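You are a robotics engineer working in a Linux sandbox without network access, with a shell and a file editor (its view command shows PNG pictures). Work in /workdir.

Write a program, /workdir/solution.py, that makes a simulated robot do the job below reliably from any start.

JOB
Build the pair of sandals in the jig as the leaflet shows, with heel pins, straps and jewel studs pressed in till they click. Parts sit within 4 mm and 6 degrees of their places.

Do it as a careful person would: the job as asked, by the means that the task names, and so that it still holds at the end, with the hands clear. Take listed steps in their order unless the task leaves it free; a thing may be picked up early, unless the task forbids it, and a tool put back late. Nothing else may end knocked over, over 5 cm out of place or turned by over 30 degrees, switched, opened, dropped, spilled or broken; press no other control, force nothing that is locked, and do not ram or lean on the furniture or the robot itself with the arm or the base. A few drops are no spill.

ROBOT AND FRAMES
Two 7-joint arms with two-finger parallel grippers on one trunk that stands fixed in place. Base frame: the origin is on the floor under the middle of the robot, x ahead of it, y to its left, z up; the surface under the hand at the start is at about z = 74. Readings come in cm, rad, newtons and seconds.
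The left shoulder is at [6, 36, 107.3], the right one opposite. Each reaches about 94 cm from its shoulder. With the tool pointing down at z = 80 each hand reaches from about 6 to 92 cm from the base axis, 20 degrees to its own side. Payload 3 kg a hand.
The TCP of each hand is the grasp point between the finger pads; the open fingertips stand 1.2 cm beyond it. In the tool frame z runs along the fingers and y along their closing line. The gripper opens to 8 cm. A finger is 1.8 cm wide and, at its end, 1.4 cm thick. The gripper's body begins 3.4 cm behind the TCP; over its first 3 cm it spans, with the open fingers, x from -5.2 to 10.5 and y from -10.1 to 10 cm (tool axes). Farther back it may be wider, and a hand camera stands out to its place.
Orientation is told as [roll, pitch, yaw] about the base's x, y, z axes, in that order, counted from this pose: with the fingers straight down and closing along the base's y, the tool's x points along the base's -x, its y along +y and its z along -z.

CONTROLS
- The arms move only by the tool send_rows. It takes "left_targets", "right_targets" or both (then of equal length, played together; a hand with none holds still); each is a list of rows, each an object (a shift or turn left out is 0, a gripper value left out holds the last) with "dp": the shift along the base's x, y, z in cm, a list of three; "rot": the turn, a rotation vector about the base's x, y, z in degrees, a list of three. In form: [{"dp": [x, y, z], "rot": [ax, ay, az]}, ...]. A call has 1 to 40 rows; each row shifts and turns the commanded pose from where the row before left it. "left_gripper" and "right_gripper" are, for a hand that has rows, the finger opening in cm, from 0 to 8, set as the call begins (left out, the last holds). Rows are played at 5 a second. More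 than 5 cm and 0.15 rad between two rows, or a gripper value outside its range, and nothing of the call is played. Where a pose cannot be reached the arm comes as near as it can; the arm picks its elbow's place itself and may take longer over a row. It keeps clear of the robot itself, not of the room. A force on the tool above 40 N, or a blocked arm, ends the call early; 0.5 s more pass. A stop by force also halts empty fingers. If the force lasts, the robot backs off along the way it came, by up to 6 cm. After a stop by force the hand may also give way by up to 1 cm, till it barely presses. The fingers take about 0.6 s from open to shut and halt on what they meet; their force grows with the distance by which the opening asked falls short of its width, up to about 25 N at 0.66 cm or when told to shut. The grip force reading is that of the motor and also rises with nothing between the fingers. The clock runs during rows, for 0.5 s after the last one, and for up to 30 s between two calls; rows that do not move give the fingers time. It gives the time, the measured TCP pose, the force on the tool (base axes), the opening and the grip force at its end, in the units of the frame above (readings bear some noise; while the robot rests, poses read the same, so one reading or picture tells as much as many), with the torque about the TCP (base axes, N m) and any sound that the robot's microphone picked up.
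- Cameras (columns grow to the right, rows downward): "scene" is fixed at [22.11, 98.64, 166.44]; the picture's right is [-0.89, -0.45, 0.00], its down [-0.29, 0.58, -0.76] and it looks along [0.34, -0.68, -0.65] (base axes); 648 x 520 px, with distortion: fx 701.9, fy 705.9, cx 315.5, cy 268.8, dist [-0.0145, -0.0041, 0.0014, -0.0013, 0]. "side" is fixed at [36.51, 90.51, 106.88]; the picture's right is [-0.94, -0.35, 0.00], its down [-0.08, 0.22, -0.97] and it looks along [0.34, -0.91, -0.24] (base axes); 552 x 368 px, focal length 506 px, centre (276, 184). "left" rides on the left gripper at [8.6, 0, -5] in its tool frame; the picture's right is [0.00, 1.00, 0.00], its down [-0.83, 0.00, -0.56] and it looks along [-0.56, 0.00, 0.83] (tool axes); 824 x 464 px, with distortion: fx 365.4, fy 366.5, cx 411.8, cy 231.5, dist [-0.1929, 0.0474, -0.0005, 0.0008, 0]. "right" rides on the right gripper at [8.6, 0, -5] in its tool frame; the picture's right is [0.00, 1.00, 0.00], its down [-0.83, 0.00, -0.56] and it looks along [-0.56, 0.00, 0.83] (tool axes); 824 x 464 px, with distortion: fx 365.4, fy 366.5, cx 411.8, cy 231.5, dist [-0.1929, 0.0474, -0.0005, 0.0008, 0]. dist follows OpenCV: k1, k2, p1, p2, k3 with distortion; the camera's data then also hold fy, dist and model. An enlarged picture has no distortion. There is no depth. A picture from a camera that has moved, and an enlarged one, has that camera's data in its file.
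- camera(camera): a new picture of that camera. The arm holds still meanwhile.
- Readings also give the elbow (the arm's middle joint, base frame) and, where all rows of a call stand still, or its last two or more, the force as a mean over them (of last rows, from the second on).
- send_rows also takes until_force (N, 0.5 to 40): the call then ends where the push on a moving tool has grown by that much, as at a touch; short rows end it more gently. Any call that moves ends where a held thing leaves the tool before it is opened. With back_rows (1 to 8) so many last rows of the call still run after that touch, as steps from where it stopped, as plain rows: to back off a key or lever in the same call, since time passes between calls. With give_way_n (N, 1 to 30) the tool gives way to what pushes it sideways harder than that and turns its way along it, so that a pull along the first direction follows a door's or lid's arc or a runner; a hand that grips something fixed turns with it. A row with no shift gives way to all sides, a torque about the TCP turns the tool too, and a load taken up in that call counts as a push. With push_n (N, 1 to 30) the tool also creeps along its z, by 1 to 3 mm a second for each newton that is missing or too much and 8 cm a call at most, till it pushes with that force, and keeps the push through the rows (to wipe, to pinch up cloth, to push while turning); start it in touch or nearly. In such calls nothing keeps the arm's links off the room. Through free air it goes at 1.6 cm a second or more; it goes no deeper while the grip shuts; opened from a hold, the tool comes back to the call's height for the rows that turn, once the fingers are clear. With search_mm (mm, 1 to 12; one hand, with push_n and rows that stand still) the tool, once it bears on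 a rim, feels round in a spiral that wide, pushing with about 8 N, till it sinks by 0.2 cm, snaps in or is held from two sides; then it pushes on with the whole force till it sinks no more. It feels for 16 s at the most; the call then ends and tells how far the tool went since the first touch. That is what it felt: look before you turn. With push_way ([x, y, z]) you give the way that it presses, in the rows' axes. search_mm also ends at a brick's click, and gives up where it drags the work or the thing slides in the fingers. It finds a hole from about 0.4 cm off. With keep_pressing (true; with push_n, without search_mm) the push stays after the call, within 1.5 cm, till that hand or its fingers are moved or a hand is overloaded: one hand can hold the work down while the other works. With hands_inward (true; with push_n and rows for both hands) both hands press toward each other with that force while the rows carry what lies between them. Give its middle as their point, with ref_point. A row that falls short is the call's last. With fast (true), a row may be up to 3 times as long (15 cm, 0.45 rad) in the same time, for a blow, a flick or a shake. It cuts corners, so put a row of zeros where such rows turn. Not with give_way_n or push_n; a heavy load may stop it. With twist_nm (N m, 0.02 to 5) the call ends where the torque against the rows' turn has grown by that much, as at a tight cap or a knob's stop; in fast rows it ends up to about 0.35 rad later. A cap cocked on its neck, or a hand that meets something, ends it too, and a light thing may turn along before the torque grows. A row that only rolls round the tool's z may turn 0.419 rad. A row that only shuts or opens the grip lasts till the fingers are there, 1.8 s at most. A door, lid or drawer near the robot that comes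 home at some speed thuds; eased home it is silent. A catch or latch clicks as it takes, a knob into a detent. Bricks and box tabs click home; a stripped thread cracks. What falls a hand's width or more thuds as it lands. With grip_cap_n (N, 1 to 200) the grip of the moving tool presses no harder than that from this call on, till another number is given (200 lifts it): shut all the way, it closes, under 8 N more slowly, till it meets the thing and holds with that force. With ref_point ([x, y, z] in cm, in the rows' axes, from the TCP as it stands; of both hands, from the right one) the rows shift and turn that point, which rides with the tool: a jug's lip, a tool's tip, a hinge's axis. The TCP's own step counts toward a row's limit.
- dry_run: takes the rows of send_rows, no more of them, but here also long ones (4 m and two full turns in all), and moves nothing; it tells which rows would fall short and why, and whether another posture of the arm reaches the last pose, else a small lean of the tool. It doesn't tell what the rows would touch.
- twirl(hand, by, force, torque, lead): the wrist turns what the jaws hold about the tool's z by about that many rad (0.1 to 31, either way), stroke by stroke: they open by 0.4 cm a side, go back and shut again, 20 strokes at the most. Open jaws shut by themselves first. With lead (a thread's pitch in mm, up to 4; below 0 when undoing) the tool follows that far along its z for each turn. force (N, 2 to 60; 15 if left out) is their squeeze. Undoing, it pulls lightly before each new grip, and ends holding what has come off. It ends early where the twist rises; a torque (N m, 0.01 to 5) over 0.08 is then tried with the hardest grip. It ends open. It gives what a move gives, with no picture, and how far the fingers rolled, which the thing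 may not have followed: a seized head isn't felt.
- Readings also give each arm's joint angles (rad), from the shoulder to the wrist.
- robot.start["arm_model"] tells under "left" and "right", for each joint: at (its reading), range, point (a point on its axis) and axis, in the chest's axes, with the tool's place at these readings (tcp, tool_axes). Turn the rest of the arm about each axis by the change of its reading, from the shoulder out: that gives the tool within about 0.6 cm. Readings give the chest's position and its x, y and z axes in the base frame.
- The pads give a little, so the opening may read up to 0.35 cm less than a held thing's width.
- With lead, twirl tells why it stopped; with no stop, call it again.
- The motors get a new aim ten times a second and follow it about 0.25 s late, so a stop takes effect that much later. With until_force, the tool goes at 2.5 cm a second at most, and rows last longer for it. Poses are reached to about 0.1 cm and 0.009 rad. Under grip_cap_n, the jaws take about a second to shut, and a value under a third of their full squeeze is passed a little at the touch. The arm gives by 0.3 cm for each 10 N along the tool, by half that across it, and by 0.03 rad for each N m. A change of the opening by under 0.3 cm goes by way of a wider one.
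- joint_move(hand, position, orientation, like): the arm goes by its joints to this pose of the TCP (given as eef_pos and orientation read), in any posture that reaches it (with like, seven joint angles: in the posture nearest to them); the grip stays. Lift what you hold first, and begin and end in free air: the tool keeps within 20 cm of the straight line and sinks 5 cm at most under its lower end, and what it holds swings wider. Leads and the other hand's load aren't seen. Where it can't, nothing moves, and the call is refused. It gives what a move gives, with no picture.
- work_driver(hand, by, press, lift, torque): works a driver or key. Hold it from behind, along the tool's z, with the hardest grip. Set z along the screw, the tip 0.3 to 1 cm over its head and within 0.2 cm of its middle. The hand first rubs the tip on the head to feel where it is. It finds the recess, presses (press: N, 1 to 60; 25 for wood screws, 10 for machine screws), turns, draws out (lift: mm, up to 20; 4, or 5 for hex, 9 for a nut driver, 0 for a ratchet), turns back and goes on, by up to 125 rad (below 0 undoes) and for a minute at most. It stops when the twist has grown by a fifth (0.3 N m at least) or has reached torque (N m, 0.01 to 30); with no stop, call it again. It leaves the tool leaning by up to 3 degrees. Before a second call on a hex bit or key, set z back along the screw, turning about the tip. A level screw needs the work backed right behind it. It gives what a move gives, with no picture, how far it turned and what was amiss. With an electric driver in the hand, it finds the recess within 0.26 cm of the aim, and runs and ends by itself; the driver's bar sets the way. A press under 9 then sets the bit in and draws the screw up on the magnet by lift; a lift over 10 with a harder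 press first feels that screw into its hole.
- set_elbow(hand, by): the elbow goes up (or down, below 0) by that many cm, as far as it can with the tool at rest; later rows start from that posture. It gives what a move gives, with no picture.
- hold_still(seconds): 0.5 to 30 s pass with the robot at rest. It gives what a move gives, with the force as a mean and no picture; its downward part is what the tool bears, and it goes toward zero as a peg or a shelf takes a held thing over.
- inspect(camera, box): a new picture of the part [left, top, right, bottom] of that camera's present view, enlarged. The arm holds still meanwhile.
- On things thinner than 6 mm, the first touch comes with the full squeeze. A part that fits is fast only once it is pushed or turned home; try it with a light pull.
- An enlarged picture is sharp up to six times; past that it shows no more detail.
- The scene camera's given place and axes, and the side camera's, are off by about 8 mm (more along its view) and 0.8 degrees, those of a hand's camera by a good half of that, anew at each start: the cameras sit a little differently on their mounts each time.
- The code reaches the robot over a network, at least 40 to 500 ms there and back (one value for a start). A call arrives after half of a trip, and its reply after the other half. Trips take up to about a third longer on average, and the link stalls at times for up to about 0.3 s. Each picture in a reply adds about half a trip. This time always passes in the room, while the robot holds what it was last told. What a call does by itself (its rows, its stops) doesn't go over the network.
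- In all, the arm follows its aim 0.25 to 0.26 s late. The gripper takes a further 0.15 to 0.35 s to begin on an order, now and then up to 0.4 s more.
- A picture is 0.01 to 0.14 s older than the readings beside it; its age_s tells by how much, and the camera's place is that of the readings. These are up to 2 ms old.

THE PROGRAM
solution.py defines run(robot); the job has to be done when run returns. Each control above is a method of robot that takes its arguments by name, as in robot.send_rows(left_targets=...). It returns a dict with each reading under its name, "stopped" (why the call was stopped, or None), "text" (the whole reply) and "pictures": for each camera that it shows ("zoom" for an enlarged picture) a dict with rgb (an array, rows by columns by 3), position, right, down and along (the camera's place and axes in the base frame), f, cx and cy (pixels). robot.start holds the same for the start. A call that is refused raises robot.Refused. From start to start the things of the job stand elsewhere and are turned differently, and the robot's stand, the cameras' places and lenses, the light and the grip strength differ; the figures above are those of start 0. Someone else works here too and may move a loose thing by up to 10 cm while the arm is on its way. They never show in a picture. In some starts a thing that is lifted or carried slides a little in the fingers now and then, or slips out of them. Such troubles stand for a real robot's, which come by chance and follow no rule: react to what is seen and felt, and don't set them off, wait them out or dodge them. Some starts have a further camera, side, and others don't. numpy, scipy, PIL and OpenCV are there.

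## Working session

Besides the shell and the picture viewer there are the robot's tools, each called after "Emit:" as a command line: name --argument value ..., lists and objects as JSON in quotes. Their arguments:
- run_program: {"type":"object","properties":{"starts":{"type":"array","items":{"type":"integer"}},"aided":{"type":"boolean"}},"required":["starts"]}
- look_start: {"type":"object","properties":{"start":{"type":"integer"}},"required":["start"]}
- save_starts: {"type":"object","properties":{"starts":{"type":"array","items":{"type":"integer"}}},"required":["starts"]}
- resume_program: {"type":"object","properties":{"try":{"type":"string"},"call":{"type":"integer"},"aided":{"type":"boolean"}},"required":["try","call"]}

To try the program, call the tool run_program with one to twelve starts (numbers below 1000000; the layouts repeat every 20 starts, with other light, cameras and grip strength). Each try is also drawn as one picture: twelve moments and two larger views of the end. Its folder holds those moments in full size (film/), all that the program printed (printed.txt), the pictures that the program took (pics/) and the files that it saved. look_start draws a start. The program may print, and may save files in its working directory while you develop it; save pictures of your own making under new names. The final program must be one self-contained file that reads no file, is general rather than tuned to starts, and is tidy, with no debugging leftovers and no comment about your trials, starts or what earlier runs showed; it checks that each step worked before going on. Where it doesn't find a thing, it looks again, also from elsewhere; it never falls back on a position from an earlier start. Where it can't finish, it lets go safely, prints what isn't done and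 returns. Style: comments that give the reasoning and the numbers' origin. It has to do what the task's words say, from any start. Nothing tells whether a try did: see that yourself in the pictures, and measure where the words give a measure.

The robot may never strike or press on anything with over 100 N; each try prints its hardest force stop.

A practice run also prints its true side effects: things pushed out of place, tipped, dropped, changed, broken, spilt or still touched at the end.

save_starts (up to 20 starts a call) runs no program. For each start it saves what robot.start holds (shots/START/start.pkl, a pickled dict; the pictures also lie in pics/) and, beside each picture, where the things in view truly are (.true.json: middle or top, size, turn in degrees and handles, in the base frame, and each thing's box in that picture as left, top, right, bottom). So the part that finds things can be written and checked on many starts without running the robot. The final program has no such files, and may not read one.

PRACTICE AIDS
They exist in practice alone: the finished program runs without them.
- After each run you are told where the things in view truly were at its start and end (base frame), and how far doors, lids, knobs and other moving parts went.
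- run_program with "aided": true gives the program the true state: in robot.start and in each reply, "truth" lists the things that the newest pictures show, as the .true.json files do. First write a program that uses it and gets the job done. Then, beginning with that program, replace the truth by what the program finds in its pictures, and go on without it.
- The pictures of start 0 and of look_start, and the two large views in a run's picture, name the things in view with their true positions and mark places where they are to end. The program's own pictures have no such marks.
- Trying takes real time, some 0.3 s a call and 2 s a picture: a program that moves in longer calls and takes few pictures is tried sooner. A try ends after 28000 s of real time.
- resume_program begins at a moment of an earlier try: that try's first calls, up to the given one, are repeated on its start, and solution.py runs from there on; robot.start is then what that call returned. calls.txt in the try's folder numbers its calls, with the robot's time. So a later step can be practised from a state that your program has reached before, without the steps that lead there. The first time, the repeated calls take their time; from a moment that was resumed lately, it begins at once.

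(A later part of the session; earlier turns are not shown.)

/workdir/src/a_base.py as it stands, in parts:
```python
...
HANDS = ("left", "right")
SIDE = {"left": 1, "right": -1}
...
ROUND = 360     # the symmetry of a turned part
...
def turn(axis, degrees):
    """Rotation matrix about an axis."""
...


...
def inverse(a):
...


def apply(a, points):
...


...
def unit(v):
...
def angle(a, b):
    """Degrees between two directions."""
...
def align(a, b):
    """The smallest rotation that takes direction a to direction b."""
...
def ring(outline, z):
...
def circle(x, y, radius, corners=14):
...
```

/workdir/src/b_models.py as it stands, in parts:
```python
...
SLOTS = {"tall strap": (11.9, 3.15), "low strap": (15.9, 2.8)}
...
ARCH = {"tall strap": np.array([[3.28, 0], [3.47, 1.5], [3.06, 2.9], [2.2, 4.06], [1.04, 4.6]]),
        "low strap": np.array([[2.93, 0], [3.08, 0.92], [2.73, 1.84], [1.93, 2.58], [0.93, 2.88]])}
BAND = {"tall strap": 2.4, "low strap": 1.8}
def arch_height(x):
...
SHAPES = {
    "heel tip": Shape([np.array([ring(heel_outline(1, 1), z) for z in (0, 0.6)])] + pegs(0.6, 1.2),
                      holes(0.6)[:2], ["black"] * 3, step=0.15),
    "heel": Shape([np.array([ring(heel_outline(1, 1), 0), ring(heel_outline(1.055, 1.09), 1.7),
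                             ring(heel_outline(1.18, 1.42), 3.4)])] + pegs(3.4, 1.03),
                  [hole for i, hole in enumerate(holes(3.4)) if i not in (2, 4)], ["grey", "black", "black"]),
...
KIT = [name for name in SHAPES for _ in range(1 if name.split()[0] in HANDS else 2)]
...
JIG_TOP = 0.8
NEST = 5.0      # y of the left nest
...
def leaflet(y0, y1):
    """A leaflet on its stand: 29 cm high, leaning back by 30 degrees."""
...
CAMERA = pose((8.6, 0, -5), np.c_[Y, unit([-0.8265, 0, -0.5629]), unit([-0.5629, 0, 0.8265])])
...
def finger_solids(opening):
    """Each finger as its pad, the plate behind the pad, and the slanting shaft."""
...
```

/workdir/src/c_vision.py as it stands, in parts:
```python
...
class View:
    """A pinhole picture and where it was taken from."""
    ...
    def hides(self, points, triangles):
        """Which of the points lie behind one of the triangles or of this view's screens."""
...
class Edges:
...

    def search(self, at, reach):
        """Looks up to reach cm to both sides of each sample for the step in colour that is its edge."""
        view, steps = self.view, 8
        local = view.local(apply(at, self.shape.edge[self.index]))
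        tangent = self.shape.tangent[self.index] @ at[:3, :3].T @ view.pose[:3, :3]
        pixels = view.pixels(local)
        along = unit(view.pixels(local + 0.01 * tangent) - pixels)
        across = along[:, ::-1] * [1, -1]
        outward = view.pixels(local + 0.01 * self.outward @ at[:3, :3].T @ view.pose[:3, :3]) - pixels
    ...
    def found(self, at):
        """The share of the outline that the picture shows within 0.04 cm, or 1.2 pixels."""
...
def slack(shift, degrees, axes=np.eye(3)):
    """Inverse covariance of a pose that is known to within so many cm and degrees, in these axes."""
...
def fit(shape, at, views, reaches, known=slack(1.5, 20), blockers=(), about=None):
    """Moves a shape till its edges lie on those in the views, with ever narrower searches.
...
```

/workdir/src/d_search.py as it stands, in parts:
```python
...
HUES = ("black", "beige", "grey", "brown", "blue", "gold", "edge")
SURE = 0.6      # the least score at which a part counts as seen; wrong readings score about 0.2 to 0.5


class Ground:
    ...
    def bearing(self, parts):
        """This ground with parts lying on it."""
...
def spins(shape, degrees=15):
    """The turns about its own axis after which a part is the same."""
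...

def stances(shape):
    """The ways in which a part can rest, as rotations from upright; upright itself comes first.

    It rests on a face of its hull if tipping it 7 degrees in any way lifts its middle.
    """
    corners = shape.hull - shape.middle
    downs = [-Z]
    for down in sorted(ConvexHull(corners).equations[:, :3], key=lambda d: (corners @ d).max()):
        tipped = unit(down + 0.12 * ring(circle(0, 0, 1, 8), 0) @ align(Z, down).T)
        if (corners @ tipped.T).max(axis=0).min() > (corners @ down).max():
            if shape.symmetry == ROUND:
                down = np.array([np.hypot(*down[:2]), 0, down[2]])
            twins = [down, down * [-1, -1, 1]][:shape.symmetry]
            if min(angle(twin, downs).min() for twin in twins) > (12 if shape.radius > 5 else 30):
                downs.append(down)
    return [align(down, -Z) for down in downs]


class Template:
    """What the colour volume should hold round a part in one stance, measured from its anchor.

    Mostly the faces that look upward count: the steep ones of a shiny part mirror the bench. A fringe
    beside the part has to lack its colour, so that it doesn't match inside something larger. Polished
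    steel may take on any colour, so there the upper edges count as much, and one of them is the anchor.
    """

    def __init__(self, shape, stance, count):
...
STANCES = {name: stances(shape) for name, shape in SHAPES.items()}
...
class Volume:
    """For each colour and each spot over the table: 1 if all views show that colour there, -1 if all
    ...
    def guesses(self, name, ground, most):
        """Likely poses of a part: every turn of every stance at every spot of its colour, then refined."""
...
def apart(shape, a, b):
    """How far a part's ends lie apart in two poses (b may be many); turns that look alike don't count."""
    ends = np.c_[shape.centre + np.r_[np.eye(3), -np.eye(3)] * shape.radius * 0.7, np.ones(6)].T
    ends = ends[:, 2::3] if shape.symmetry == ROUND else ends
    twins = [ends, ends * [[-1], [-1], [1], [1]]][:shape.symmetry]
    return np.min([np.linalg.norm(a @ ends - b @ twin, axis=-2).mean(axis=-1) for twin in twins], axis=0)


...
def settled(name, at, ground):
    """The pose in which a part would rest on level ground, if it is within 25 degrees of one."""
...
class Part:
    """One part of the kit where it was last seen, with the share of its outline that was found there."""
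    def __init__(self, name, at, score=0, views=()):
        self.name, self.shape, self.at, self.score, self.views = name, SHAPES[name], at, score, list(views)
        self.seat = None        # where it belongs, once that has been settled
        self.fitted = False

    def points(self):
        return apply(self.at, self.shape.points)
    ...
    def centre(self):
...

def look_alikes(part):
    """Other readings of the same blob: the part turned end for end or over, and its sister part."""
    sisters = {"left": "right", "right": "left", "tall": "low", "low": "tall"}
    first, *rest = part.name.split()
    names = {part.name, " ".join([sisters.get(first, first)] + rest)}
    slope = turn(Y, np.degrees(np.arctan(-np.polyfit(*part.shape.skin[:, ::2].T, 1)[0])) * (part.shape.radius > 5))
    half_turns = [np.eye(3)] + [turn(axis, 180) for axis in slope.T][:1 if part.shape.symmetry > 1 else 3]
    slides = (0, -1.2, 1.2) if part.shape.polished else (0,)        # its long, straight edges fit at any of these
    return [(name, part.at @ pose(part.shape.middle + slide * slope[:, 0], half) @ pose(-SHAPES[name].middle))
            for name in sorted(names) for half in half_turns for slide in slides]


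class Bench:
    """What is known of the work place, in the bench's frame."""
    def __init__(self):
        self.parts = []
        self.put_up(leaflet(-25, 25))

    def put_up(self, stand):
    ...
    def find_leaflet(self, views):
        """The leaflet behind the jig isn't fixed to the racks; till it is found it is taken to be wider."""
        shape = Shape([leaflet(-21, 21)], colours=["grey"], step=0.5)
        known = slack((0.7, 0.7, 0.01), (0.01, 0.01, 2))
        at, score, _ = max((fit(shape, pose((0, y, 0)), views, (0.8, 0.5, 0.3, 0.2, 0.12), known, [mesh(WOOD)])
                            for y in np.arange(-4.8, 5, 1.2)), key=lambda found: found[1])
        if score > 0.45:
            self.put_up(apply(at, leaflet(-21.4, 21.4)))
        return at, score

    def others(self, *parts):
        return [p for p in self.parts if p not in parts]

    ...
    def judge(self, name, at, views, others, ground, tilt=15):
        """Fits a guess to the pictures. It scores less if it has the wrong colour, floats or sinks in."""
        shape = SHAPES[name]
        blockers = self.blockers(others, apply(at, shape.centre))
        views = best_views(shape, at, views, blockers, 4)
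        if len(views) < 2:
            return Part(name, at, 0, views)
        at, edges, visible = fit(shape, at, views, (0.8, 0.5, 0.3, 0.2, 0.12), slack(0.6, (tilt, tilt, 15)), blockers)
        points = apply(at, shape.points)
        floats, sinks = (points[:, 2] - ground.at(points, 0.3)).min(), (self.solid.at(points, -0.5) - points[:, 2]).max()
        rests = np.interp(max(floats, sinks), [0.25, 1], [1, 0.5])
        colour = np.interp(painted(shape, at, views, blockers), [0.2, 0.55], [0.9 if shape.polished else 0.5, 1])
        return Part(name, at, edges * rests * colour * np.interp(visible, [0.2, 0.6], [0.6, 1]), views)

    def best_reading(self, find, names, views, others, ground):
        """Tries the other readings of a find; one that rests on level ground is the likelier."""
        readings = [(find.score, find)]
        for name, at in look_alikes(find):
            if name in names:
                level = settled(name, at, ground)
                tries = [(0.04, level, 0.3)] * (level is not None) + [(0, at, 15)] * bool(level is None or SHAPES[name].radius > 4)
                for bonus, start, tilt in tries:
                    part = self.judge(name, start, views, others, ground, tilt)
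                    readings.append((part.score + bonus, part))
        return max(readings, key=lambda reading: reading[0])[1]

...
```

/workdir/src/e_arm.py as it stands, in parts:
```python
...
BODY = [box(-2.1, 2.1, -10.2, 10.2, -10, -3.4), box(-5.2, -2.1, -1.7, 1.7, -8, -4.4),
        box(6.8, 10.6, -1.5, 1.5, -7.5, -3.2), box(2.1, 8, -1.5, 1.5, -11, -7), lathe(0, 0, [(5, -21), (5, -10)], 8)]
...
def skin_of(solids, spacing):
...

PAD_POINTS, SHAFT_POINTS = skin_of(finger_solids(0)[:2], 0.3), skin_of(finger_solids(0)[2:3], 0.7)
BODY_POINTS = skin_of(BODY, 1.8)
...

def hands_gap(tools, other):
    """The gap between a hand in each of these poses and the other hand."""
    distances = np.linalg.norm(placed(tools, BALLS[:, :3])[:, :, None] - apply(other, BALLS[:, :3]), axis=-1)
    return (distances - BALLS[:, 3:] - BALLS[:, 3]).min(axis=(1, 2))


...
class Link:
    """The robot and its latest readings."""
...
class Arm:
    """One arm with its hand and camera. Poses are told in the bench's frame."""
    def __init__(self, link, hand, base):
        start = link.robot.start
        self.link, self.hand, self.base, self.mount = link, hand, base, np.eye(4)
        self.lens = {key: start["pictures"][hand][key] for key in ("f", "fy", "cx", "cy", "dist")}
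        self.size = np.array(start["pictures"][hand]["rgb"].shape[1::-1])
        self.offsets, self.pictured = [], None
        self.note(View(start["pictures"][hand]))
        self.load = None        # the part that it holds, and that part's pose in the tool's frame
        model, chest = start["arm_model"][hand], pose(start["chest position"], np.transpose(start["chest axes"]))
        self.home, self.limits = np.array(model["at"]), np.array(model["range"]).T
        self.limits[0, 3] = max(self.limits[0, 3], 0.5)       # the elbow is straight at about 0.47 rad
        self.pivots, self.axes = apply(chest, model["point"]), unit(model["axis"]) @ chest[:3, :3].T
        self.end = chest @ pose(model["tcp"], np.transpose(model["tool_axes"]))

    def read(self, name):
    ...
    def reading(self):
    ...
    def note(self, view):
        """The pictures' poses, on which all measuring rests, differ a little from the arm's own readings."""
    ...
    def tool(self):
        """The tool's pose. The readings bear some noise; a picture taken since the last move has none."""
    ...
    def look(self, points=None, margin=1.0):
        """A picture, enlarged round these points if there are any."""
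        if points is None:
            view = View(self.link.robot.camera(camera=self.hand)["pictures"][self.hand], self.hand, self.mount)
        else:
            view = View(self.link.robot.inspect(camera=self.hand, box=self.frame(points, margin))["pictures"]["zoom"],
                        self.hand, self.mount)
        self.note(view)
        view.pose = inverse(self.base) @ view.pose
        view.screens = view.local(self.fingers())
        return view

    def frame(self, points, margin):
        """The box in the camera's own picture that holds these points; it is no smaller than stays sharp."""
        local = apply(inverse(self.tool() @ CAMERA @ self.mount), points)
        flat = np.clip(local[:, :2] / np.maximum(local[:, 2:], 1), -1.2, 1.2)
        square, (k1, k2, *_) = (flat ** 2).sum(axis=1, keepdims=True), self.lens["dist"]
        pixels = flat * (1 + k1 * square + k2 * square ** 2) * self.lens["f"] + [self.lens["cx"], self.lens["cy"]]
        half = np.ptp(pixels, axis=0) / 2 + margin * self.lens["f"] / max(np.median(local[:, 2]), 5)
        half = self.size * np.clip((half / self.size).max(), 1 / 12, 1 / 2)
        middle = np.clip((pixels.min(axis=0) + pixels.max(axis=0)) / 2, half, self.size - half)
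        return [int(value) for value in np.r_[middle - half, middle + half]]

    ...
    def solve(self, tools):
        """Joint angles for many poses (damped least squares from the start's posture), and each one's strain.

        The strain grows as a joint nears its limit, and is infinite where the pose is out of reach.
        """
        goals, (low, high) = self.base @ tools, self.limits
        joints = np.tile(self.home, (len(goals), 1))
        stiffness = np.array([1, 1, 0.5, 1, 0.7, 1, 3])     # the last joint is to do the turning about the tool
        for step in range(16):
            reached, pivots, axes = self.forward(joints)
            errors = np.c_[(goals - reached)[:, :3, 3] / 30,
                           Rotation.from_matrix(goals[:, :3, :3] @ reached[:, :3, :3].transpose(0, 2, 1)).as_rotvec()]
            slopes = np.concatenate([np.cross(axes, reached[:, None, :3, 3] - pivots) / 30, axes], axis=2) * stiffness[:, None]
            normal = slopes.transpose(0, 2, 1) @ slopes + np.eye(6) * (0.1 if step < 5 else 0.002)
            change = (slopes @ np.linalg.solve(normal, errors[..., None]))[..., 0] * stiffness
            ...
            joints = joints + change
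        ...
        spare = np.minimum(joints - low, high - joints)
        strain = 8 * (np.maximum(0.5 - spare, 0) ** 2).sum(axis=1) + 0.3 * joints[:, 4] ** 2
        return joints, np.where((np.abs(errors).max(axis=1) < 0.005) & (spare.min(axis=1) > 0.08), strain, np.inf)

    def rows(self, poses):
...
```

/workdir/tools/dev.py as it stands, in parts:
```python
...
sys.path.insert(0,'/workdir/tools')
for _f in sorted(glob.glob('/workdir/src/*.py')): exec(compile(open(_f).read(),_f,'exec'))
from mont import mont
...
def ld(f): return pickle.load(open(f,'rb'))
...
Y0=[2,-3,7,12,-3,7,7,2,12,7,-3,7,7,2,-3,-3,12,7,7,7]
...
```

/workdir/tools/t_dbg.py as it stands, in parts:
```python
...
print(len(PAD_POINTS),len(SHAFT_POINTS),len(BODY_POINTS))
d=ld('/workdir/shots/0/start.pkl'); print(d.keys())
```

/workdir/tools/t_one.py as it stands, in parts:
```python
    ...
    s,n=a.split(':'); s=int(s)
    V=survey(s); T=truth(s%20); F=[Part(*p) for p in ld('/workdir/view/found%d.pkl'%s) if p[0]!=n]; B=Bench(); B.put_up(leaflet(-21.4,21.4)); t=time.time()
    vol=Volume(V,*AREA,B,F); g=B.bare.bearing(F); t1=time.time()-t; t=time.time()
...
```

```bash
cd /workdir && cat > tools/ed.py <<'E'
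def sub(f,a,b):
    f='/workdir/src/'+f+'.py' if '/' not in f else f
    s=open(f).read(); assert s.count(a)==1,(f,s.count(a),a); open(f,'w').write(s.replace(a,b))
def between(f,a,b,new):
    f='/workdir/src/'+f+'.py' if '/' not in f else f
    s=open(f).read(); assert s.count(a)==1,(f,s.count(a),a); i=s.index(a); j=s.index(b,i+len(a)) if b else len(s); open(f,'w').write(s[:i]+new+s[j:])
E
cd tools && python - <<'E'
from ed import *
# ---- search
sub('d_search','else 30\n','else 100\n')
between('d_search','def stances(shape):','class Template','''def twin(shape, at, like):
    """Of the poses in which a part looks the same, the one nearest to another pose."""
    if shape.symmetry == ROUND:
        return pose(at[:3, 3], align(like[:3, 2], at[:3, 2]) @ like[:3, :3])
    return max((at @ spin for spin in spins(shape)), key=lambda other: np.sum(other[:3, :3] * like[:3, :3]))


def stable(shape, down):
    """A part rests with this way down if tipping it 7 degrees to any side lifts its middle."""
    corners = shape.hull - shape.middle
    tipped = unit(down + 0.12 * ring(circle(0, 0, 1, 8), 0) @ align(Z, down).T)
    return (corners @ tipped.T).max(axis=0).min() > (corners @ down).max()


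def stances(shape):
    """The ways in which a part can rest, as rotations from upright. Upright, as in a rack, comes first."""
    corners, downs = shape.hull - shape.middle, [-Z]
    for down in sorted(ConvexHull(corners).equations[:, :3], key=lambda d: (corners @ d).max()):
        if stable(shape, down):
            if shape.symmetry == ROUND:
                down = np.array([np.hypot(*down[:2]), 0, down[2]])
            twins = [down, down * [-1, -1, 1]][:shape.symmetry]
            if min(angle(other, downs).min() for other in twins) > (12 if shape.radius > 5 else 30):
                downs.append(down)
    return [align(down, -Z) for down in downs]


''')
sub('d_search','''    twins = [ends, ends * [[-1], [-1], [1], [1]]][:shape.symmetry]
    return np.min([np.linalg.norm(a @ ends - b @ twin, axis=-2).mean(axis=-1) for twin in twins], axis=0)''','''    twins = [ends, ends * [[-1], [-1], [1], [1]]][:shape.symmetry]
    return np.min([np.linalg.norm(a @ ends - b @ other, axis=-2).mean(axis=-1) for other in twins], axis=0)''')
sub('d_search','''        self.seat = None        # where it belongs, once that has been settled
        self.fitted = False
''','''        self.fitted = False
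        self.failures = []      # the grips that went wrong on it
''')
sub('d_search','''        self.parts = []
''','''        self.parts, self.phantoms = [], []      # phantoms: finds that a closer look didn't bear out
''')
sub('d_search','''            self.put_up(apply(at, leaflet(-21.4, 21.4)))
        return at, score
''','''            self.put_up(apply(at, leaflet(-21.4, 21.4)))

    def missing(self):
        return list((collections.Counter(KIT) - collections.Counter(part.name for part in self.parts)).elements())
''')
sub('d_search','''        at, edges, visible = fit(shape, at, views, (0.8, 0.5, 0.3, 0.2, 0.12), slack(0.6, (tilt, tilt, 15)), blockers)
''','''        at, edges, visible = fit(shape, at, views, NARROWING, slack(0.6, (tilt, tilt, 15)), blockers)
''')
sub('d_search','''SURE = 0.6      # the least score at which a part counts as seen; wrong readings score about 0.2 to 0.5
''','''SEEN = 0.6      # the least score at which a part counts as seen; wrong readings score about 0.2 to 0.5
CLEAR = 0.76    # from this score on, no look-alike is to be feared
NARROWING = (0.8, 0.5, 0.3, 0.2, 0.12, 0.08)        # cm to each side of an edge in which a fit looks for it
''')
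between('d_search','    def best_reading(','    def search(','''    def best_reading(self, find, readings, views, others, ground):
        """Tries other readings of a find; one that rests on level ground is the likelier."""
        scored = [(find.score, find)]
        for name, at in readings:
            level = settled(name, at, ground)
            tries = [(0.04, level, 0.3)] * (level is not None) + [(0, at, 15)] * bool(level is None or SHAPES[name].radius > 4)
            for bonus, start, tilt in tries:
                part = self.judge(name, start, views, others, ground, tilt)
                scored.append((part.score + bonus, part))
        return max(scored, key=lambda reading: reading[0])[1]

    def read_again(self, part, views, thorough=False):
        """A new reading of a known part; a thorough one also weighs its look-alikes."""
        others = self.others(part)
        ground, names = self.bare.bearing(others), self.missing() + [part.name]
        find = self.judge(part.name, part.at, views, others, ground)
        readings = look_alikes(find, names) if thorough else [(find.name, find.at)]
        return self.best_reading(find, readings, views, others, ground)

''')
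sub('d_search','''def look_alikes(part):''','''def look_alikes(part, wanted):''')
sub('d_search','''for name in sorted(names) for half''','''for name in sorted(names & set(wanted)) for half''')
between('d_search','    def search(',None,'''    def search(self, views, low, high):
        """Adds the missing parts that lie between two corners, the clearest first, and returns the doubtful finds.

        What is found is taken out of the colour volume, so that fainter things stand out in the next pass.
        """
        def new(find):
            return find.name in self.missing() and not any(map(find.overlaps, self.parts)) and not any(
                p.name == find.name and apart(p.shape, p.at, find.at) < 1 for p in self.phantoms)

        explained, finds = None, []
        for needed, most in ((CLEAR, 2), (0.68, 5), (SEEN, 12)):
            wanted = self.missing()
            if wanted and explained != len(self.parts):
                explained, volume = len(self.parts), Volume(views, low, high, self, self.parts)
                ground = self.bare.bearing(self.parts)
            finds = [self.judge(name, at, views, self.parts, ground) for name in sorted(set(wanted))
                     for at in volume.guesses(name, ground, most + wanted.count(name))]
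            finds.sort(key=lambda p: -p.score)
            for find in finds:
                if find.score > needed - 0.22 and new(find):
                    best = self.best_reading(find, look_alikes(find, self.missing()), views, self.parts, ground)
                    if best.score > needed and new(best):
                        self.parts.append(best)
        return list(filter(new, finds))
''')
# ---- arm
between('e_arm','PAD_POINTS, SHAFT_POINTS =','def hands_gap','''PAD_POINTS = skin_of([np.concatenate([PAD[:, :2], BACKING[:, 2:]], axis=1) for PAD, BACKING in [finger_solids(0)[:2]]], 0.33)
SHAFT_POINTS, BODY_POINTS = skin_of(finger_solids(0)[2:3], 0.55), skin_of(BODY, 1.6)


def placed(poses, points):
    """These points, given in each of many poses' own frames, in the outer frame."""
    return points @ poses[:, :3, :3].transpose(0, 2, 1) + poses[:, None, :3, 3]


def headroom(ground, tools, openings, margin=0.0):
    """By how much each pose keeps the hand above the ground, with things taken as wider by a margin.

    The pads may come within 0.04 cm of what is under them; the coarser points of the rest need more room.
    """
    half = np.broadcast_to(openings, len(tools))[:, None] / 2 * tools[:, :3, 1]
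    groups = [(points * [1, side, 1], side, wider, above) for side in (1, -1)
              for points, wider, above in ((PAD_POINTS, 0.1, 0.04), (SHAFT_POINTS, 0.1, 0.1 + margin / 2))]
    room = np.full(len(tools), np.inf)
    for points, side, wider, above in groups + [(BODY_POINTS, 0, 0.6, 0.3 + margin)]:
        moved = np.float32(tools)
        moved[:, :3, 3] += side * half
        for some in (np.s_[first:first + 300] for first in range(0, len(tools), 300)):
            spots = placed(moved[some], np.float32(points))
            room[some] = np.minimum(room[some], (spots[..., 2] - ground.at(spots, wider + margin)).min(axis=1) - above)
    return room


''')
sub('e_arm','''PAD_POINTS = skin_of([np.concatenate([PAD[:, :2], BACKING[:, 2:]], axis=1) for PAD, BACKING in [finger_solids(0)[:2]]], 0.33)
SHAFT_POINTS, BODY_POINTS = skin_of(finger_solids(0)[2:3], 0.55), skin_of(BODY, 1.6)
''','''PAD, BACKING, SHAFT = finger_solids(0)[:3]
PAD_POINTS = skin_of([np.concatenate([PAD[:, :2], BACKING[:, 2:]], axis=1)], 0.33)
SHAFT_POINTS, BODY_POINTS = skin_of([SHAFT], 0.55), skin_of(BODY, 1.6)
''')
sub('e_arm','''        self.link, self.hand, self.base, self.mount = link, hand, base, np.eye(4)
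''','''        self.link, self.hand, self.base = link, hand, base
        self.mount, self.cast = np.eye(4), np.zeros(3)      # how its camera differs from the told one, and in colour
''')
between('e_arm','''        if points is None:
''','''        self.note(view)
        view.pose''','''        if points is None:
            picture = self.link.robot.camera(camera=self.hand)["pictures"][self.hand]
        else:
            picture = self.link.robot.inspect(camera=self.hand, box=self.frame(points, margin))["pictures"]["zoom"]
        view = View(picture, self.hand, self.mount, self.cast)
''')
sub('e_arm','''        self.note(View(start["pictures"][hand]))
''','''        self.eye = View(start["pictures"][hand])
        self.note(self.eye)
''')
sub('e_arm','''    def frame(self, points, margin):''','''    def would_see(self, tool, points, blockers):
        """The share of these points that the camera would see from a pose of the tool."""
        self.eye.pose = tool @ CAMERA
        return 1 - self.eye.hides(points, blockers).mean()

    def frame(self, points, margin):''')
sub('e_arm','''        The strain grows as a joint nears its limit, and is infinite where the pose is out of reach.
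''','''        The strain grows as a joint nears its limit or the hand crosses to the other side. It is infinite
        where the pose is out of reach.
''')
sub('e_arm','''+ 0.3 * joints[:, 4] ** 2
''','''+ 0.3 * joints[:, 4] ** 2
        strain += (np.maximum(-SIDE[self.hand] * goals[:, 1, 3], 0) / 25) ** 2
''')
E
cat > /workdir/src/f_plan.py <<'E'


# ---------------------------------------------------------------- ways to hold a part

def on_arch(x, height, y=0):
    return np.array([x, y, arch_height(x) + height])


def plate_pinches(side, thickness, inset):
    middle = thickness / 2
    return [(on_arch(1.7, middle), Y, 5.57 - 2 * inset, 0), (on_arch(0.2, middle), Y, 5.54 - 2 * inset, 0.5),
            (on_arch(6.2, middle, 0.52 * side), turn(Z, 4 * side) @ Y, 5.4 - 2 * inset, 2.5)] + [
        (on_arch(x, middle, y * side), Z, thickness, 2) for x, y in ((-2.1, 0), (13.8, 3.1), (13.8, -3.1))]


def strap_pinches(name):
    arch, band = ARCH[name], BAND[name]
    shoulders = [((0, side * (y - 0.1), z), X, band, 1.2) for y, z in (arch[1:4] + arch[2:] - [0, 0.15]) / 2 for side in (1, -1)]
    return [((0, 0, arch[1, 1]), Y, 2 * arch[1, 0], 0), ((0, 0, arch[-1, 1] - 0.13), X, band, 0.5),
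            ((band / 2 - 0.5, 0, arch[-1, 1] - 0.13), Z, 0.25, 1.5)] + shoulders


# Pairs of faces or edges that lie opposite each other: the point between them, the closing line, the
# width, and a cost that is higher where the hold is less sure.
PINCHES = {
    "heel tip": [((0, 0, 0.35), Y, 3.6, 0.2), ((-0.3, 0, 0.35), X, 4.0, 0), ((0, 0, 1.25), X, 3.0, 0.6),
                 ((0, 1.15, 0.3), Z, 0.6, 2)],
    "heel": [((0, 0, 3.3), Y, 5.11, 0.2), ((-0.35, 0, 3.3), X, 4.72, 0), ((0, 0, 0.9), Y, 4.0, 2), ((0, 1.2, 1.7), Z, 3.4, 2)],
    "left sole": plate_pinches(1, 0.6, 0), "right sole": plate_pinches(-1, 0.6, 0),
    "left footbed": plate_pinches(1, 0.5, 0.05), "right footbed": plate_pinches(-1, 0.5, 0.05),
    "shank": [(on_arch(x, 0.08), Y, 1.5, cost) for x, cost in ((1.8, 0), (0, 0.3), (4.9, 1), (7.2, 1.2))] + [
        (on_arch(x, 0.08, y), axis, 0.16, 1.2) for x, axis in ((-0.8, Z), (4.9, turn(Y, 32) @ Z), (7.2, turn(Y, 32) @ Z))
        for y in (-0.2, 0.2)],
    "pin": [((0, 0, 0.16), Y, 3.38, 0), ((0, 0, -1.9), Y, 0.5, 0.8), ((0, 0, -3.2), Y, 0.5, 1.2), ((1.2, 0, 0.21), Z, 0.42, 1.2)],
    "tall strap": strap_pinches("tall strap"), "low strap": strap_pinches("low strap"),
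    "stud": [((0, 0, 0.3), Y, 2.0, 0), ((0, 0, -0.35), Y, 0.44, 1.5), ((0, 0, 0.22), Z, 1.61, 2)],
}
# Where on the pad a pinch may lie (tool x, z), with its cost: the grooves cross at z = 0.38, the pad ends at 1.25.
PAD_SPOTS = ((0, 0.38, 0), (0, 0.75, 0.1), (0, 0.95, 0.25), (0, 1.1, 0.55), (0.5, 0.9, 0.7), (-0.5, 0.9, 0.7))
# Left between a pad and the part on the way in: a few times the error of the part's measured place, or less where
# there is no room. The hand comes in along its fingers for the last few cm.
GAP, TIGHT, RUN_IN = 0.5, 0.22, 2.5

Hold = collections.namedtuple("Hold", "cost arm number grip width opening tool joints")
Plan = collections.namedtuple("Plan", "cost pick put meeting")


def inside(solids, points, margin):
    """Which points lie in one of these convex solids, or within a margin of it."""
    hit = np.zeros(points.shape[:-1], bool)
    for solid in solids:
        corners = solid.reshape(-1, 3)
        near = ((points > corners.min(axis=0) - margin) & (points < corners.max(axis=0) + margin)).all(axis=-1)
        planes = ConvexHull(corners).equations
        hit[near] |= (points[near] @ planes[:, :3].T + planes[:, 3]).max(axis=1) < margin
    return hit


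class Grips:
    """All the ways to hold one kind of part: each pinch from every side from which the hand gets at it."""

    def __init__(self, name):
        self.shape, found = SHAPES[name], []
        for point, axis, width, cost in PINCHES[name]:
            first = -Z if abs(axis[2]) < 0.5 else unit(np.cross(axis, Y))
            flips = (1, -1) if self.shape.symmetry == 1 or point[1] or axis[2] else (1,)       # else a spin does the same
            tools, costs = [], []
            for degrees, flip, (x, z, extra) in itertools.product(range(0, 360, 9), flips, PAD_SPOTS):
                along = turn(axis, degrees) @ first
                rotation = np.c_[np.cross(flip * axis, along), flip * axis, along]
                tools.append(pose(point - rotation @ [x, 0, z], rotation))
                costs.append(cost + extra + 0.15 * (degrees % 90 > 0))
            points = placed(np.linalg.inv(tools), self.shape.points[::1 + len(self.shape.points) // 700])
            blocked = inside(finger_solids(width + 0.2), points, 0) | inside(BODY, points, 0.25)
            for back in (0, 1, RUN_IN):
                blocked |= inside(finger_solids(min(width + 2 * GAP, 8)), points + back * Z, 0.15)
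            found += [(tool, width, c) for tool, c, hit in zip(tools, costs, blocked.any(axis=1)) if not hit]
        self.tools, self.widths, self.costs = (np.array(column) for column in zip(*found))

    def holds(self, at, ground, arms, lifts=(0,), among=None, upright=1.0):
        """For each arm and grip, the cheapest way to have the hand on a part in this pose.

        The part may be held up to a lift above that pose. A leaning hand costs more, by the factor
        upright, and so does a tight spot.
        """
        if self.shape.symmetry == ROUND:       # so that one of the spins has the closing line level
            at = at @ pose(rotation=turn(Z, np.degrees(np.arctan2(at[2, 1], at[2, 0])) * (abs(at[2, 2]) < 0.999)))
        among = np.arange(len(self.tools)) if among is None else among
        parts = np.array([at @ spin for spin in spins(self.shape, 30 if abs(at[2, 2]) > 0.95 else 15)])
        tools, numbers = (parts[:, None] @ self.tools[among]).reshape(-1, 4, 4), np.tile(among, len(parts))
        lean, roll = angle(tools[:, :3, 2], -Z), np.abs(90 - angle(tools[:, :3, 1], Z))
        costs, room = upright * ((lean / 45) ** 2 + (roll / 25) ** 2), np.where((lean < 66) & (roll < 40), np.inf, -np.inf)
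        for gap, back in ((TIGHT, 0), (0, 0), (TIGHT, RUN_IN / 2), (TIGHT, RUN_IN)):
            left = room >= -max(lifts)
            tools, numbers, costs = tools[left], numbers[left], costs[left]
            room = np.minimum(room[left], headroom(ground, tools @ pose(-back * Z), self.widths[numbers] + 2 * gap))
        lift = np.r_[lifts, 0][np.searchsorted(lifts, -room)]
        tools[:, 2, 3] += lift
        wide = np.minimum(self.widths[numbers] + 2 * GAP, 8)
        tight = np.minimum(headroom(ground, tools, wide, 0.2), headroom(ground, tools @ pose(-1.5 * Z), wide, 0.2)) < -0.01
        openings = np.where(tight, self.widths[numbers] + 2 * TIGHT, wide)
        costs += 0.8 * tight + 0.3 * (headroom(ground, tools, wide, 1.2) < -0.01) + 0.5 * (lift - lifts[0]) / max(*lifts, 0.1)
        costs[room < -max(lifts)] = np.inf
        result = {}
        for arm in arms if len(tools) else []:
            joints, strain = arm.solve(tools)
            total = costs + strain
            for i in np.argsort(-total):
                if np.isfinite(total[i]):
                    n = numbers[i]
                    result[arm, n] = Hold(total[i], arm, n, self.tools[n], self.widths[n], openings[i], tools[i], joints[i])
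        return result

    def cheapest(self, holds, arm, most):
        """An arm's cheapest holds; of grips that differ only in the spot on the pad, two are enough."""
        kept = []
        for hold in sorted((h for h in holds.values() if h.arm is arm), key=lambda h: h.cost + self.costs[h.number]):
            alike = [k for k in kept if np.allclose(k.grip[:3, :3], hold.grip[:3, :3]) and np.abs(k.grip - hold.grip).max() < 0.8]
            kept += [hold] * (len(alike) < 2)
            if len(kept) == most:
                break
        return kept

    def plans(self, picks, puts):
        """Plans in which one hand does it all; the less its wrist has to turn, the better."""
        return [Plan(self.costs[pick.number] + pick.cost + put.cost + 0.1 * abs(pick.joints[6] - put.joints[6])
                     + 0.05 * abs(pick.joints[6] - pick.arm.read("joint angles")[6]), pick, put, None)
                for key, pick in picks.items() for put in [puts.get(key)] if put]

    def handovers(self, picks, puts, giver, taker, ground):
        """Plans in which one hand picks the part up and the other takes it over in the air."""
        takes = [(put, spin @ put.grip) for put in self.cheapest(puts, taker, 24) for spin in spins(self.shape, 45)]
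        pairs = [(self.costs[pick.number] + pick.cost + self.costs[put.number] + put.cost
                  + (1 + pick.grip[:3, 2] @ grip[:3, 2]) / 2, pick, put._replace(grip=grip))
                 for pick in self.cheapest(picks, giver, 60) for put, grip in takes]
        plans = []
        for cost, pick, put in sorted(pairs, key=lambda pair: pair[0]):
            if len(plans) < 8 and hands_fit(pick, put):
                strain, meeting = best_meeting(pick, put, ground)
                plans += [Plan(cost + strain, pick, put, meeting)] * bool(np.isfinite(strain))
        return plans


grips_of = functools.lru_cache(None)(Grips)


def hands_fit(one, other):
    """Whether two hands can be on one part at once, open and come away."""
    relative = inverse(one.grip) @ other.grip
    if one.grip[:3, 2] @ other.grip[:3, 2] > 0.2 or inside(BODY, apply(relative, BODY_POINTS), 1.5).any():
        return False
    finger = np.r_[PAD_POINTS, SHAFT_POINTS]
    for own, others in ((0, GAP), (0, 0), (GAP, 0)):
        fingers = apply(relative, np.vstack([(finger + (other.width / 2 + others) * Y) * [1, side, 1] for side in (1, -1)]))
        solids = finger_solids(one.width + 2 * own)
        for away in (np.zeros(3), 1.5 * (Z if own else -relative[:3, 2])):
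            if inside(solids, fingers + away, 0.25).any() or inside(BODY, fingers + away, 0.8).any():
                return False
    return not inside(solids, apply(relative, BODY_POINTS), 0.8).any()


def best_meeting(one, other, ground):
    """The part's pose, low over the free strip before the jig, that strains the two arms least."""
    turns = Rotation.random(700, random_state=0).as_matrix()
    meetings = np.array([pose((-7, 0, height), rotation) for rotation in turns for height in (13, 19)])
    strain = 0.03 * meetings[:, 2, 3]
    for hold in (one, other):       # each hand comes from its own side, and not from below
        along = (meetings @ hold.grip)[:, :3, 2]
        fine = (along[:, 2] < 0.25) & (along[:, 1] * SIDE[hold.arm.hand] < 0.2) & (along[:, 0] > -0.4)
        meetings, strain = meetings[fine], strain[fine]
    for hold in (one, other) * (len(meetings) > 0):
        tools = meetings @ hold.grip
        strain = strain + hold.arm.solve(tools)[1] + 0.5 * (1 + tools[:, 2, 2])
        strain[np.minimum(headroom(ground, tools, 8, 1.5), headroom(ground, tools @ pose(-10 * Z), 8, 1.5)) < 1] = np.inf
    return min(zip(strain, meetings), key=lambda found: found[0], default=(np.inf, None))


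# ---------------------------------------------------------------- where the parts belong

Step = collections.namedtuple("Step", "name support offset entry lifts")
# The leaflet's order. offset: the part's place on its support. entry: how far above it the two first
# touch. lifts: from how high it may be let go, already guided, where the fingers can't go all the way.
STEPS = [
    Step("heel tip", None, (0, 0, 0), 0.3, (0, 0.1, 0.18)),
    Step("heel", "heel tip", (0, 0, 0.6), 1.2, (0,)),
    Step("{} sole", "heel", (0, 0, 3.4), 1.03, (0, 0.2)),
    Step("shank", "{} sole", (0, 0, 0.4), 0.63, (0.2, 0.3, 0.4)),
    Step("{} footbed", "{} sole", (0, 0, 0.6), 0.45, (0, 0.1, 0.2)),
    Step("pin", "{} footbed", (0, 0, 0.5), 4.73, (0, 0.5, 1, 2, 2.8)),
    Step("tall strap", "{} footbed", (SLOTS["tall strap"][0], 0, -3.5), 0.92, (0, 0.2)),
    Step("low strap", "{} footbed", (SLOTS["low strap"][0], 0, -3.5), 0.92, (0, 0.2)),
    Step("stud", "tall strap", (0, 0, 4.6), 0.58, (0, 0.1)),
]
SNAPS = ("pin", "tall strap", "low strap", "stud")


class Seat:
    """The place of one part in one sandal, and the part that has been put there."""

    def __init__(self, step, side, seats):
        self.name, self.side, self.step, self.part = step.name.format(side), side, step, None
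        self.support = next((s for s in seats if s.side == side and s.name == str(step.support).format(side)), None)
        self.nominal = (self.support.nominal if self.support else pose((0, NEST * SIDE[side], JIG_TOP))) @ pose(step.offset)

    def __str__(self):
        return f"{self.name} of the {self.side} sandal"

    def pose(self):
        """Level and at its own height, but shifted and turned with its support as that really lies."""
        if not self.support:
            return self.nominal
        x, y, _ = apply(self.support.part.at, self.step.offset)
        heading = twin(self.support.part.shape, self.support.part.at, self.nominal)[:, 0]
        if self.name.endswith("sole"):         # the toe goes between the jig's stops, 13 cm ahead
            heading = (13, self.nominal[1, 3] - y)
        return pose((x, y, self.nominal[2, 3]), turn(Z, np.degrees(np.arctan2(heading[1], heading[0]))))


# ---------------------------------------------------------------- laying a part aside

STRIP = [(x, y) for x in (-9, -13) for y in (17, 24, 31, 38, 10, -17)]      # bare table before the left rack
TABLE_EDGE = -20
SPARE = 3       # cm kept free round a part that is laid there, for the fingers that will fetch it


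def table_stances(part):
    """How a part may be laid down, with a cost: as nearly upright as it will rest, or as it lies now."""
    resting = [stance for stance in STANCES[part.name] if stable(part.shape, -stance[2])]
    best = max(resting, key=lambda stance: stance[2, 2])
    same = max(resting, key=lambda stance: max((spin[:3, :3] @ stance[2]) @ part.at[2, :3] for spin in spins(part.shape)))
    return [(0, best)] + [(3, same)] * (same is not best)


def lying(shape, stance, heading, x, y):
    """The pose of a part that rests on the table in a stance, with its middle over a spot."""
    rotation = turn(Z, heading) @ stance
    middle = rotation @ shape.centre
    return pose((x - middle[0], y - middle[1], -(shape.hull @ rotation[2]).min()), rotation)


def table_holds(part, ground, arm, among):
    """For each of these grips, the cheapest way for an arm to lay a part on the bare table.

    It is best laid with its toe end, or a pin with its point, away from the robot, as it will be fetched.
    """
    grips, result = grips_of(part.name), {}
    for (extra, stance), heading in itertools.product(table_stances(part), range(-150, 181, 30)):
        for number, (x, y) in enumerate(STRIP):
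            at = lying(part.shape, stance, heading, x, y * SIDE[arm.hand])
            points = apply(at, part.shape.points)
            if points[:, 0].min() > TABLE_EDGE + 2 and ground.at(points, SPARE).max() == 0:
                ahead = -at[:3, 2] if part.shape.symmetry == ROUND else at[:3, 0]
                cost = extra + 0.4 * (1 - ahead[0]) * (1 + 2 * (part.name == "pin")) + 0.02 * number
                for key, hold in grips.holds(at, ground, [arm], (0, 0.1, 0.25), among).items():
                    if key not in result or hold.cost + cost < result[key].cost:
                        result[key] = hold._replace(cost=hold.cost + cost)
                break
    return result
E
cd /workdir/tools && cat > t_plan.py <<'E'
from dev import *
class R: start=ld('/workdir/shots/0/start.pkl')
def desc(h):
    g=h.grip; return '%s w%.1f/%.1f th%d lean%d c%.1f'%(h.arm.hand[0],h.width,h.opening,angle(g[:3,2],-Z),angle(h.tool[:3,2],-Z),h.cost)
def dp(pl): return '%.1f %s -> %s'%(pl.cost,desc(pl.pick),desc(pl.put)) if pl else 'NONE'
best=lambda ps:min(ps,key=lambda p:p.cost,default=None)
for s in map(int,sys.argv[1:]):
    print('---',s)
    B=Bench(); B.put_up(leaflet(-21.4,21.4)); B.parts=[Part(*p) for p in ld('/workdir/view/found%d.pkl'%s)]
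    for p in B.parts:
        l=settled(p.name,p.at,B.bare)
        if l is not None and angle(l[2,:3],p.at[2,:3])<(20 if p.name=='stud' else 5): p.at=l
    L=Link(R); arms=[Arm(L,h,pose((52.6,Y0[s%20],74))) for h in HANDS]; seats=[]
    for st in STEPS:
        for side in HANDS: seats.append(Seat(st,side,seats))
    onjig=lambda q:not q.fitted and ((np.abs(q.points()[:,1])<11)&(q.points()[:,0]<22)&(q.points()[:,0]>-4)).any()
    for seat in seats:
        c=[p for p in B.parts if p.name==seat.name and not p.fitted]
        if not c: p=Part(seat.name,seat.pose()); B.parts.append(p); print(seat,'missing')
        else:
            p=max(c,key=lambda p:p.centre()[1]*SIDE[seat.side]); t=time.time(); G=grips_of(p.name)
            g=B.bare.bearing([q for q in B.others(p) if (not onjig(q) if not onjig(p) else not q.fitted)])
            picks=G.holds(p.at,g,arms); g2=B.bare.bearing([q for q in B.others(p) if not onjig(q)])
            puts=G.holds(seat.pose(),g2,arms,seat.step.lifts,upright=3); pl=best(G.plans(picks,puts)); t1=time.time()-t
            line='%-13s %s t%d n%d/%d %.1fs '%(p.name,p.centre().round()[:2].astype(int),angle(p.at[:3,2],Z),len(picks),len(puts),t1)+dp(pl)+(' lift %.2f'%((pl.put.tool@inverse(pl.put.grip))[2,3]-seat.pose()[2,3]) if pl else '')
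            if not pl or pl.cost>4 or onjig(p):
                t=time.time(); tp={}
                for a in arms:
                    am=np.array([h.number for h in G.cheapest(picks,a,50)],int)
                    if len(am): tp.update(table_holds(p,g2,a,am))
                line+='\n      table '+dp(best(G.plans(picks,tp)))+' %.1fs'%(time.time()-t)
            if not pl or pl.cost>4:
                t=time.time(); line+='\n      hand '+dp(best(G.handovers(picks,puts,*arms,g2)+G.handovers(picks,puts,*arms[::-1],g2)))+' %.1fs'%(time.time()-t)
            if not pl or pl.cost>2.5 or s==0: print(line,flush=True)
        p.at=seat.pose(); p.fitted=True; seat.part=p
E
OMP_NUM_THREADS=1 python t_plan.py 0 3
```

```text
--- 0
heel tip      [26  4] t0 n3/61 2.5s 2.0 l w3.6/4.6 th0 lean0 c0.4 -> l w3.6/4.6 th0 lean0 c0.8 lift 0.18
heel tip      [27 -3] t0 n1/55 0.4s NONE
      table 2.7 r w3.6/4.0 th8 lean8 c1.4 -> r w3.6/4.6 th8 lean8 c0.4 0.1s
      hand NONE 0.0s
heel          [21 18] t0 n192/430 2.6s 0.2 l w5.1/6.1 th0 lean0 c0.0 -> l w5.1/6.1 th0 lean0 c0.0 lift 0.00
heel          [ 27 -13] t0 n41/361 0.6s 1.6 r w5.1/5.6 th0 lean0 c1.1 -> r w5.1/6.1 th0 lean0 c0.0 lift 0.00
left sole     [5 7] t17 n103/659 3.9s 2.3 l w5.6/6.0 th0 lean17 c1.3 -> l w5.6/6.6 th0 lean0 c0.0 lift 0.00
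      table 3.1 l w5.6/6.0 th0 lean17 c1.3 -> l w5.6/6.6 th0 lean17 c1.1 0.2s
right sole    [  8 -16] t0 n164/664 3.6s 0.6 r w5.6/6.6 th0 lean0 c0.0 -> r w5.6/6.6 th0 lean0 c0.0 lift 0.00
shank         [10 37] t5 n34/24 5.8s 1.5 l w1.5/2.5 th0 lean5 c0.3 -> l w1.5/2.5 th0 lean0 c0.6 lift 0.40
shank         [  7 -40] t17 n52/24 0.5s 2.6 r w1.5/1.9 th0 lean17 c1.3 -> r w1.5/2.5 th0 lean0 c0.6 lift 0.40
left footbed  [ 8 28] t0 n91/180 3.9s 0.6 l w5.5/6.5 th0 lean0 c0.0 -> l w5.5/6.5 th0 lean0 c0.0 lift 0.00
right footbed [  8 -28] t0 n108/185 4.1s 0.6 r w5.5/6.5 th0 lean0 c0.0 -> r w5.5/6.5 th0 lean0 c0.0 lift 0.00
pin           [20  2] t71 n621/172 5.0s 3.3 l w3.4/4.4 th27 lean44 c1.3 -> l w3.4/4.4 th27 lean27 c1.2 lift 0.50
      table NONE 0.4s
pin           [ 37 -33] t71 n57/172 2.3s NONE
      table NONE 0.2s
      hand 6.3 r w0.4/1.4 th90 lean23 c1.5 -> l w3.4/4.4 th18 lean18 c0.7 3.6s
tall strap    [30 30] t0 n825/1690 9.1s 1.0 l w2.4/3.4 th8 lean8 c0.0 -> l w2.4/3.4 th8 lean8 c0.1 lift -0.00
tall strap    [ 41 -34] t0 n284/1426 3.8s 2.5 r w2.4/3.4 th18 lean17 c0.4 -> r w2.4/3.4 th18 lean18 c0.5 lift 0.00
low strap     [38 29] t0 n312/340 5.5s 5.2 l w1.8/2.8 th27 lean27 c0.9 -> l w1.8/2.2 th27 lean27 c2.3 lift -0.00
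      table 3.7 l w1.8/2.8 th27 lean27 c1.2 -> l w1.8/2.8 th27 lean27 c0.8 1.4s
      hand NONE 0.6s
low strap     [ 24 -41] t0 n738/306 2.4s 0.9 r w6.2/7.2 th8 lean9 c0.0 -> r w6.2/7.2 th8 lean8 c0.4 lift 0.00
stud          [25 40] t0 n38/38 3.1s 0.8 l w2.0/3.0 th0 lean0 c0.0 -> l w2.0/3.0 th0 lean0 c0.0 lift 0.00
stud          [14 -5] t0 n78/39 1.6s 0.7 l w2.0/3.0 th0 lean0 c0.0 -> l w2.0/3.0 th0 lean0 c0.0 lift 0.00
      table 1.0 r w2.0/3.0 th8 lean9 c0.0 -> r w2.0/3.0 th8 lean8 c0.5 3.8s
--- 3
heel tip      [39 25] t12 n0/53 0.4s NONE
      table NONE 0.0s
      hand NONE 0.0s
heel tip      [27  4] t0 n3/58 0.5s NONE
      table 3.0 l w3.6/4.0 th8 lean8 c1.1 -> l w3.6/4.6 th8 lean8 c0.9 0.2s
      hand NONE 0.0s
heel          [ 22 -44] t0 n0/361 0.7s NONE
      table NONE 0.0s
      hand NONE 0.1s
shank         [20 26] t147 n73/24 0.4s NONE
      table 4.9 l w1.5/2.5 th153 lean5 c0.3 -> l w1.5/2.5 th153 lean5 c3.9 0.7s
      hand 5.6 l w1.5/2.5 th144 lean3 c0.3 -> r w1.5/2.5 th0 lean0 c1.0 1.5s
pin           [19 -5] t80 n314/172 3.1s NONE
      table NONE 0.4s
      hand 4.7 r w0.4/1.4 th90 lean9 c0.3 -> l w3.4/4.4 th18 lean18 c0.7 13.1s
pin           [ 38 -29] t71 n0/180 2.6s NONE
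      table NONE 0.0s
      hand NONE 0.1s
low strap     [ 38 -37] t0 n13/334 3.2s NONE
      table 2.1 r w6.2/7.2 th27 lean27 c0.8 -> r w6.2/7.2 th27 lean27 c0.9 0.4s
      hand NONE 0.1s
stud          [-1 39] t34 n1/38 1.0s NONE
      table 6.3 l w2.0/2.4 th27 lean10 c1.3 -> l w2.0/3.0 th27 lean7 c4.0 0.5s
      hand NONE 0.0s
```

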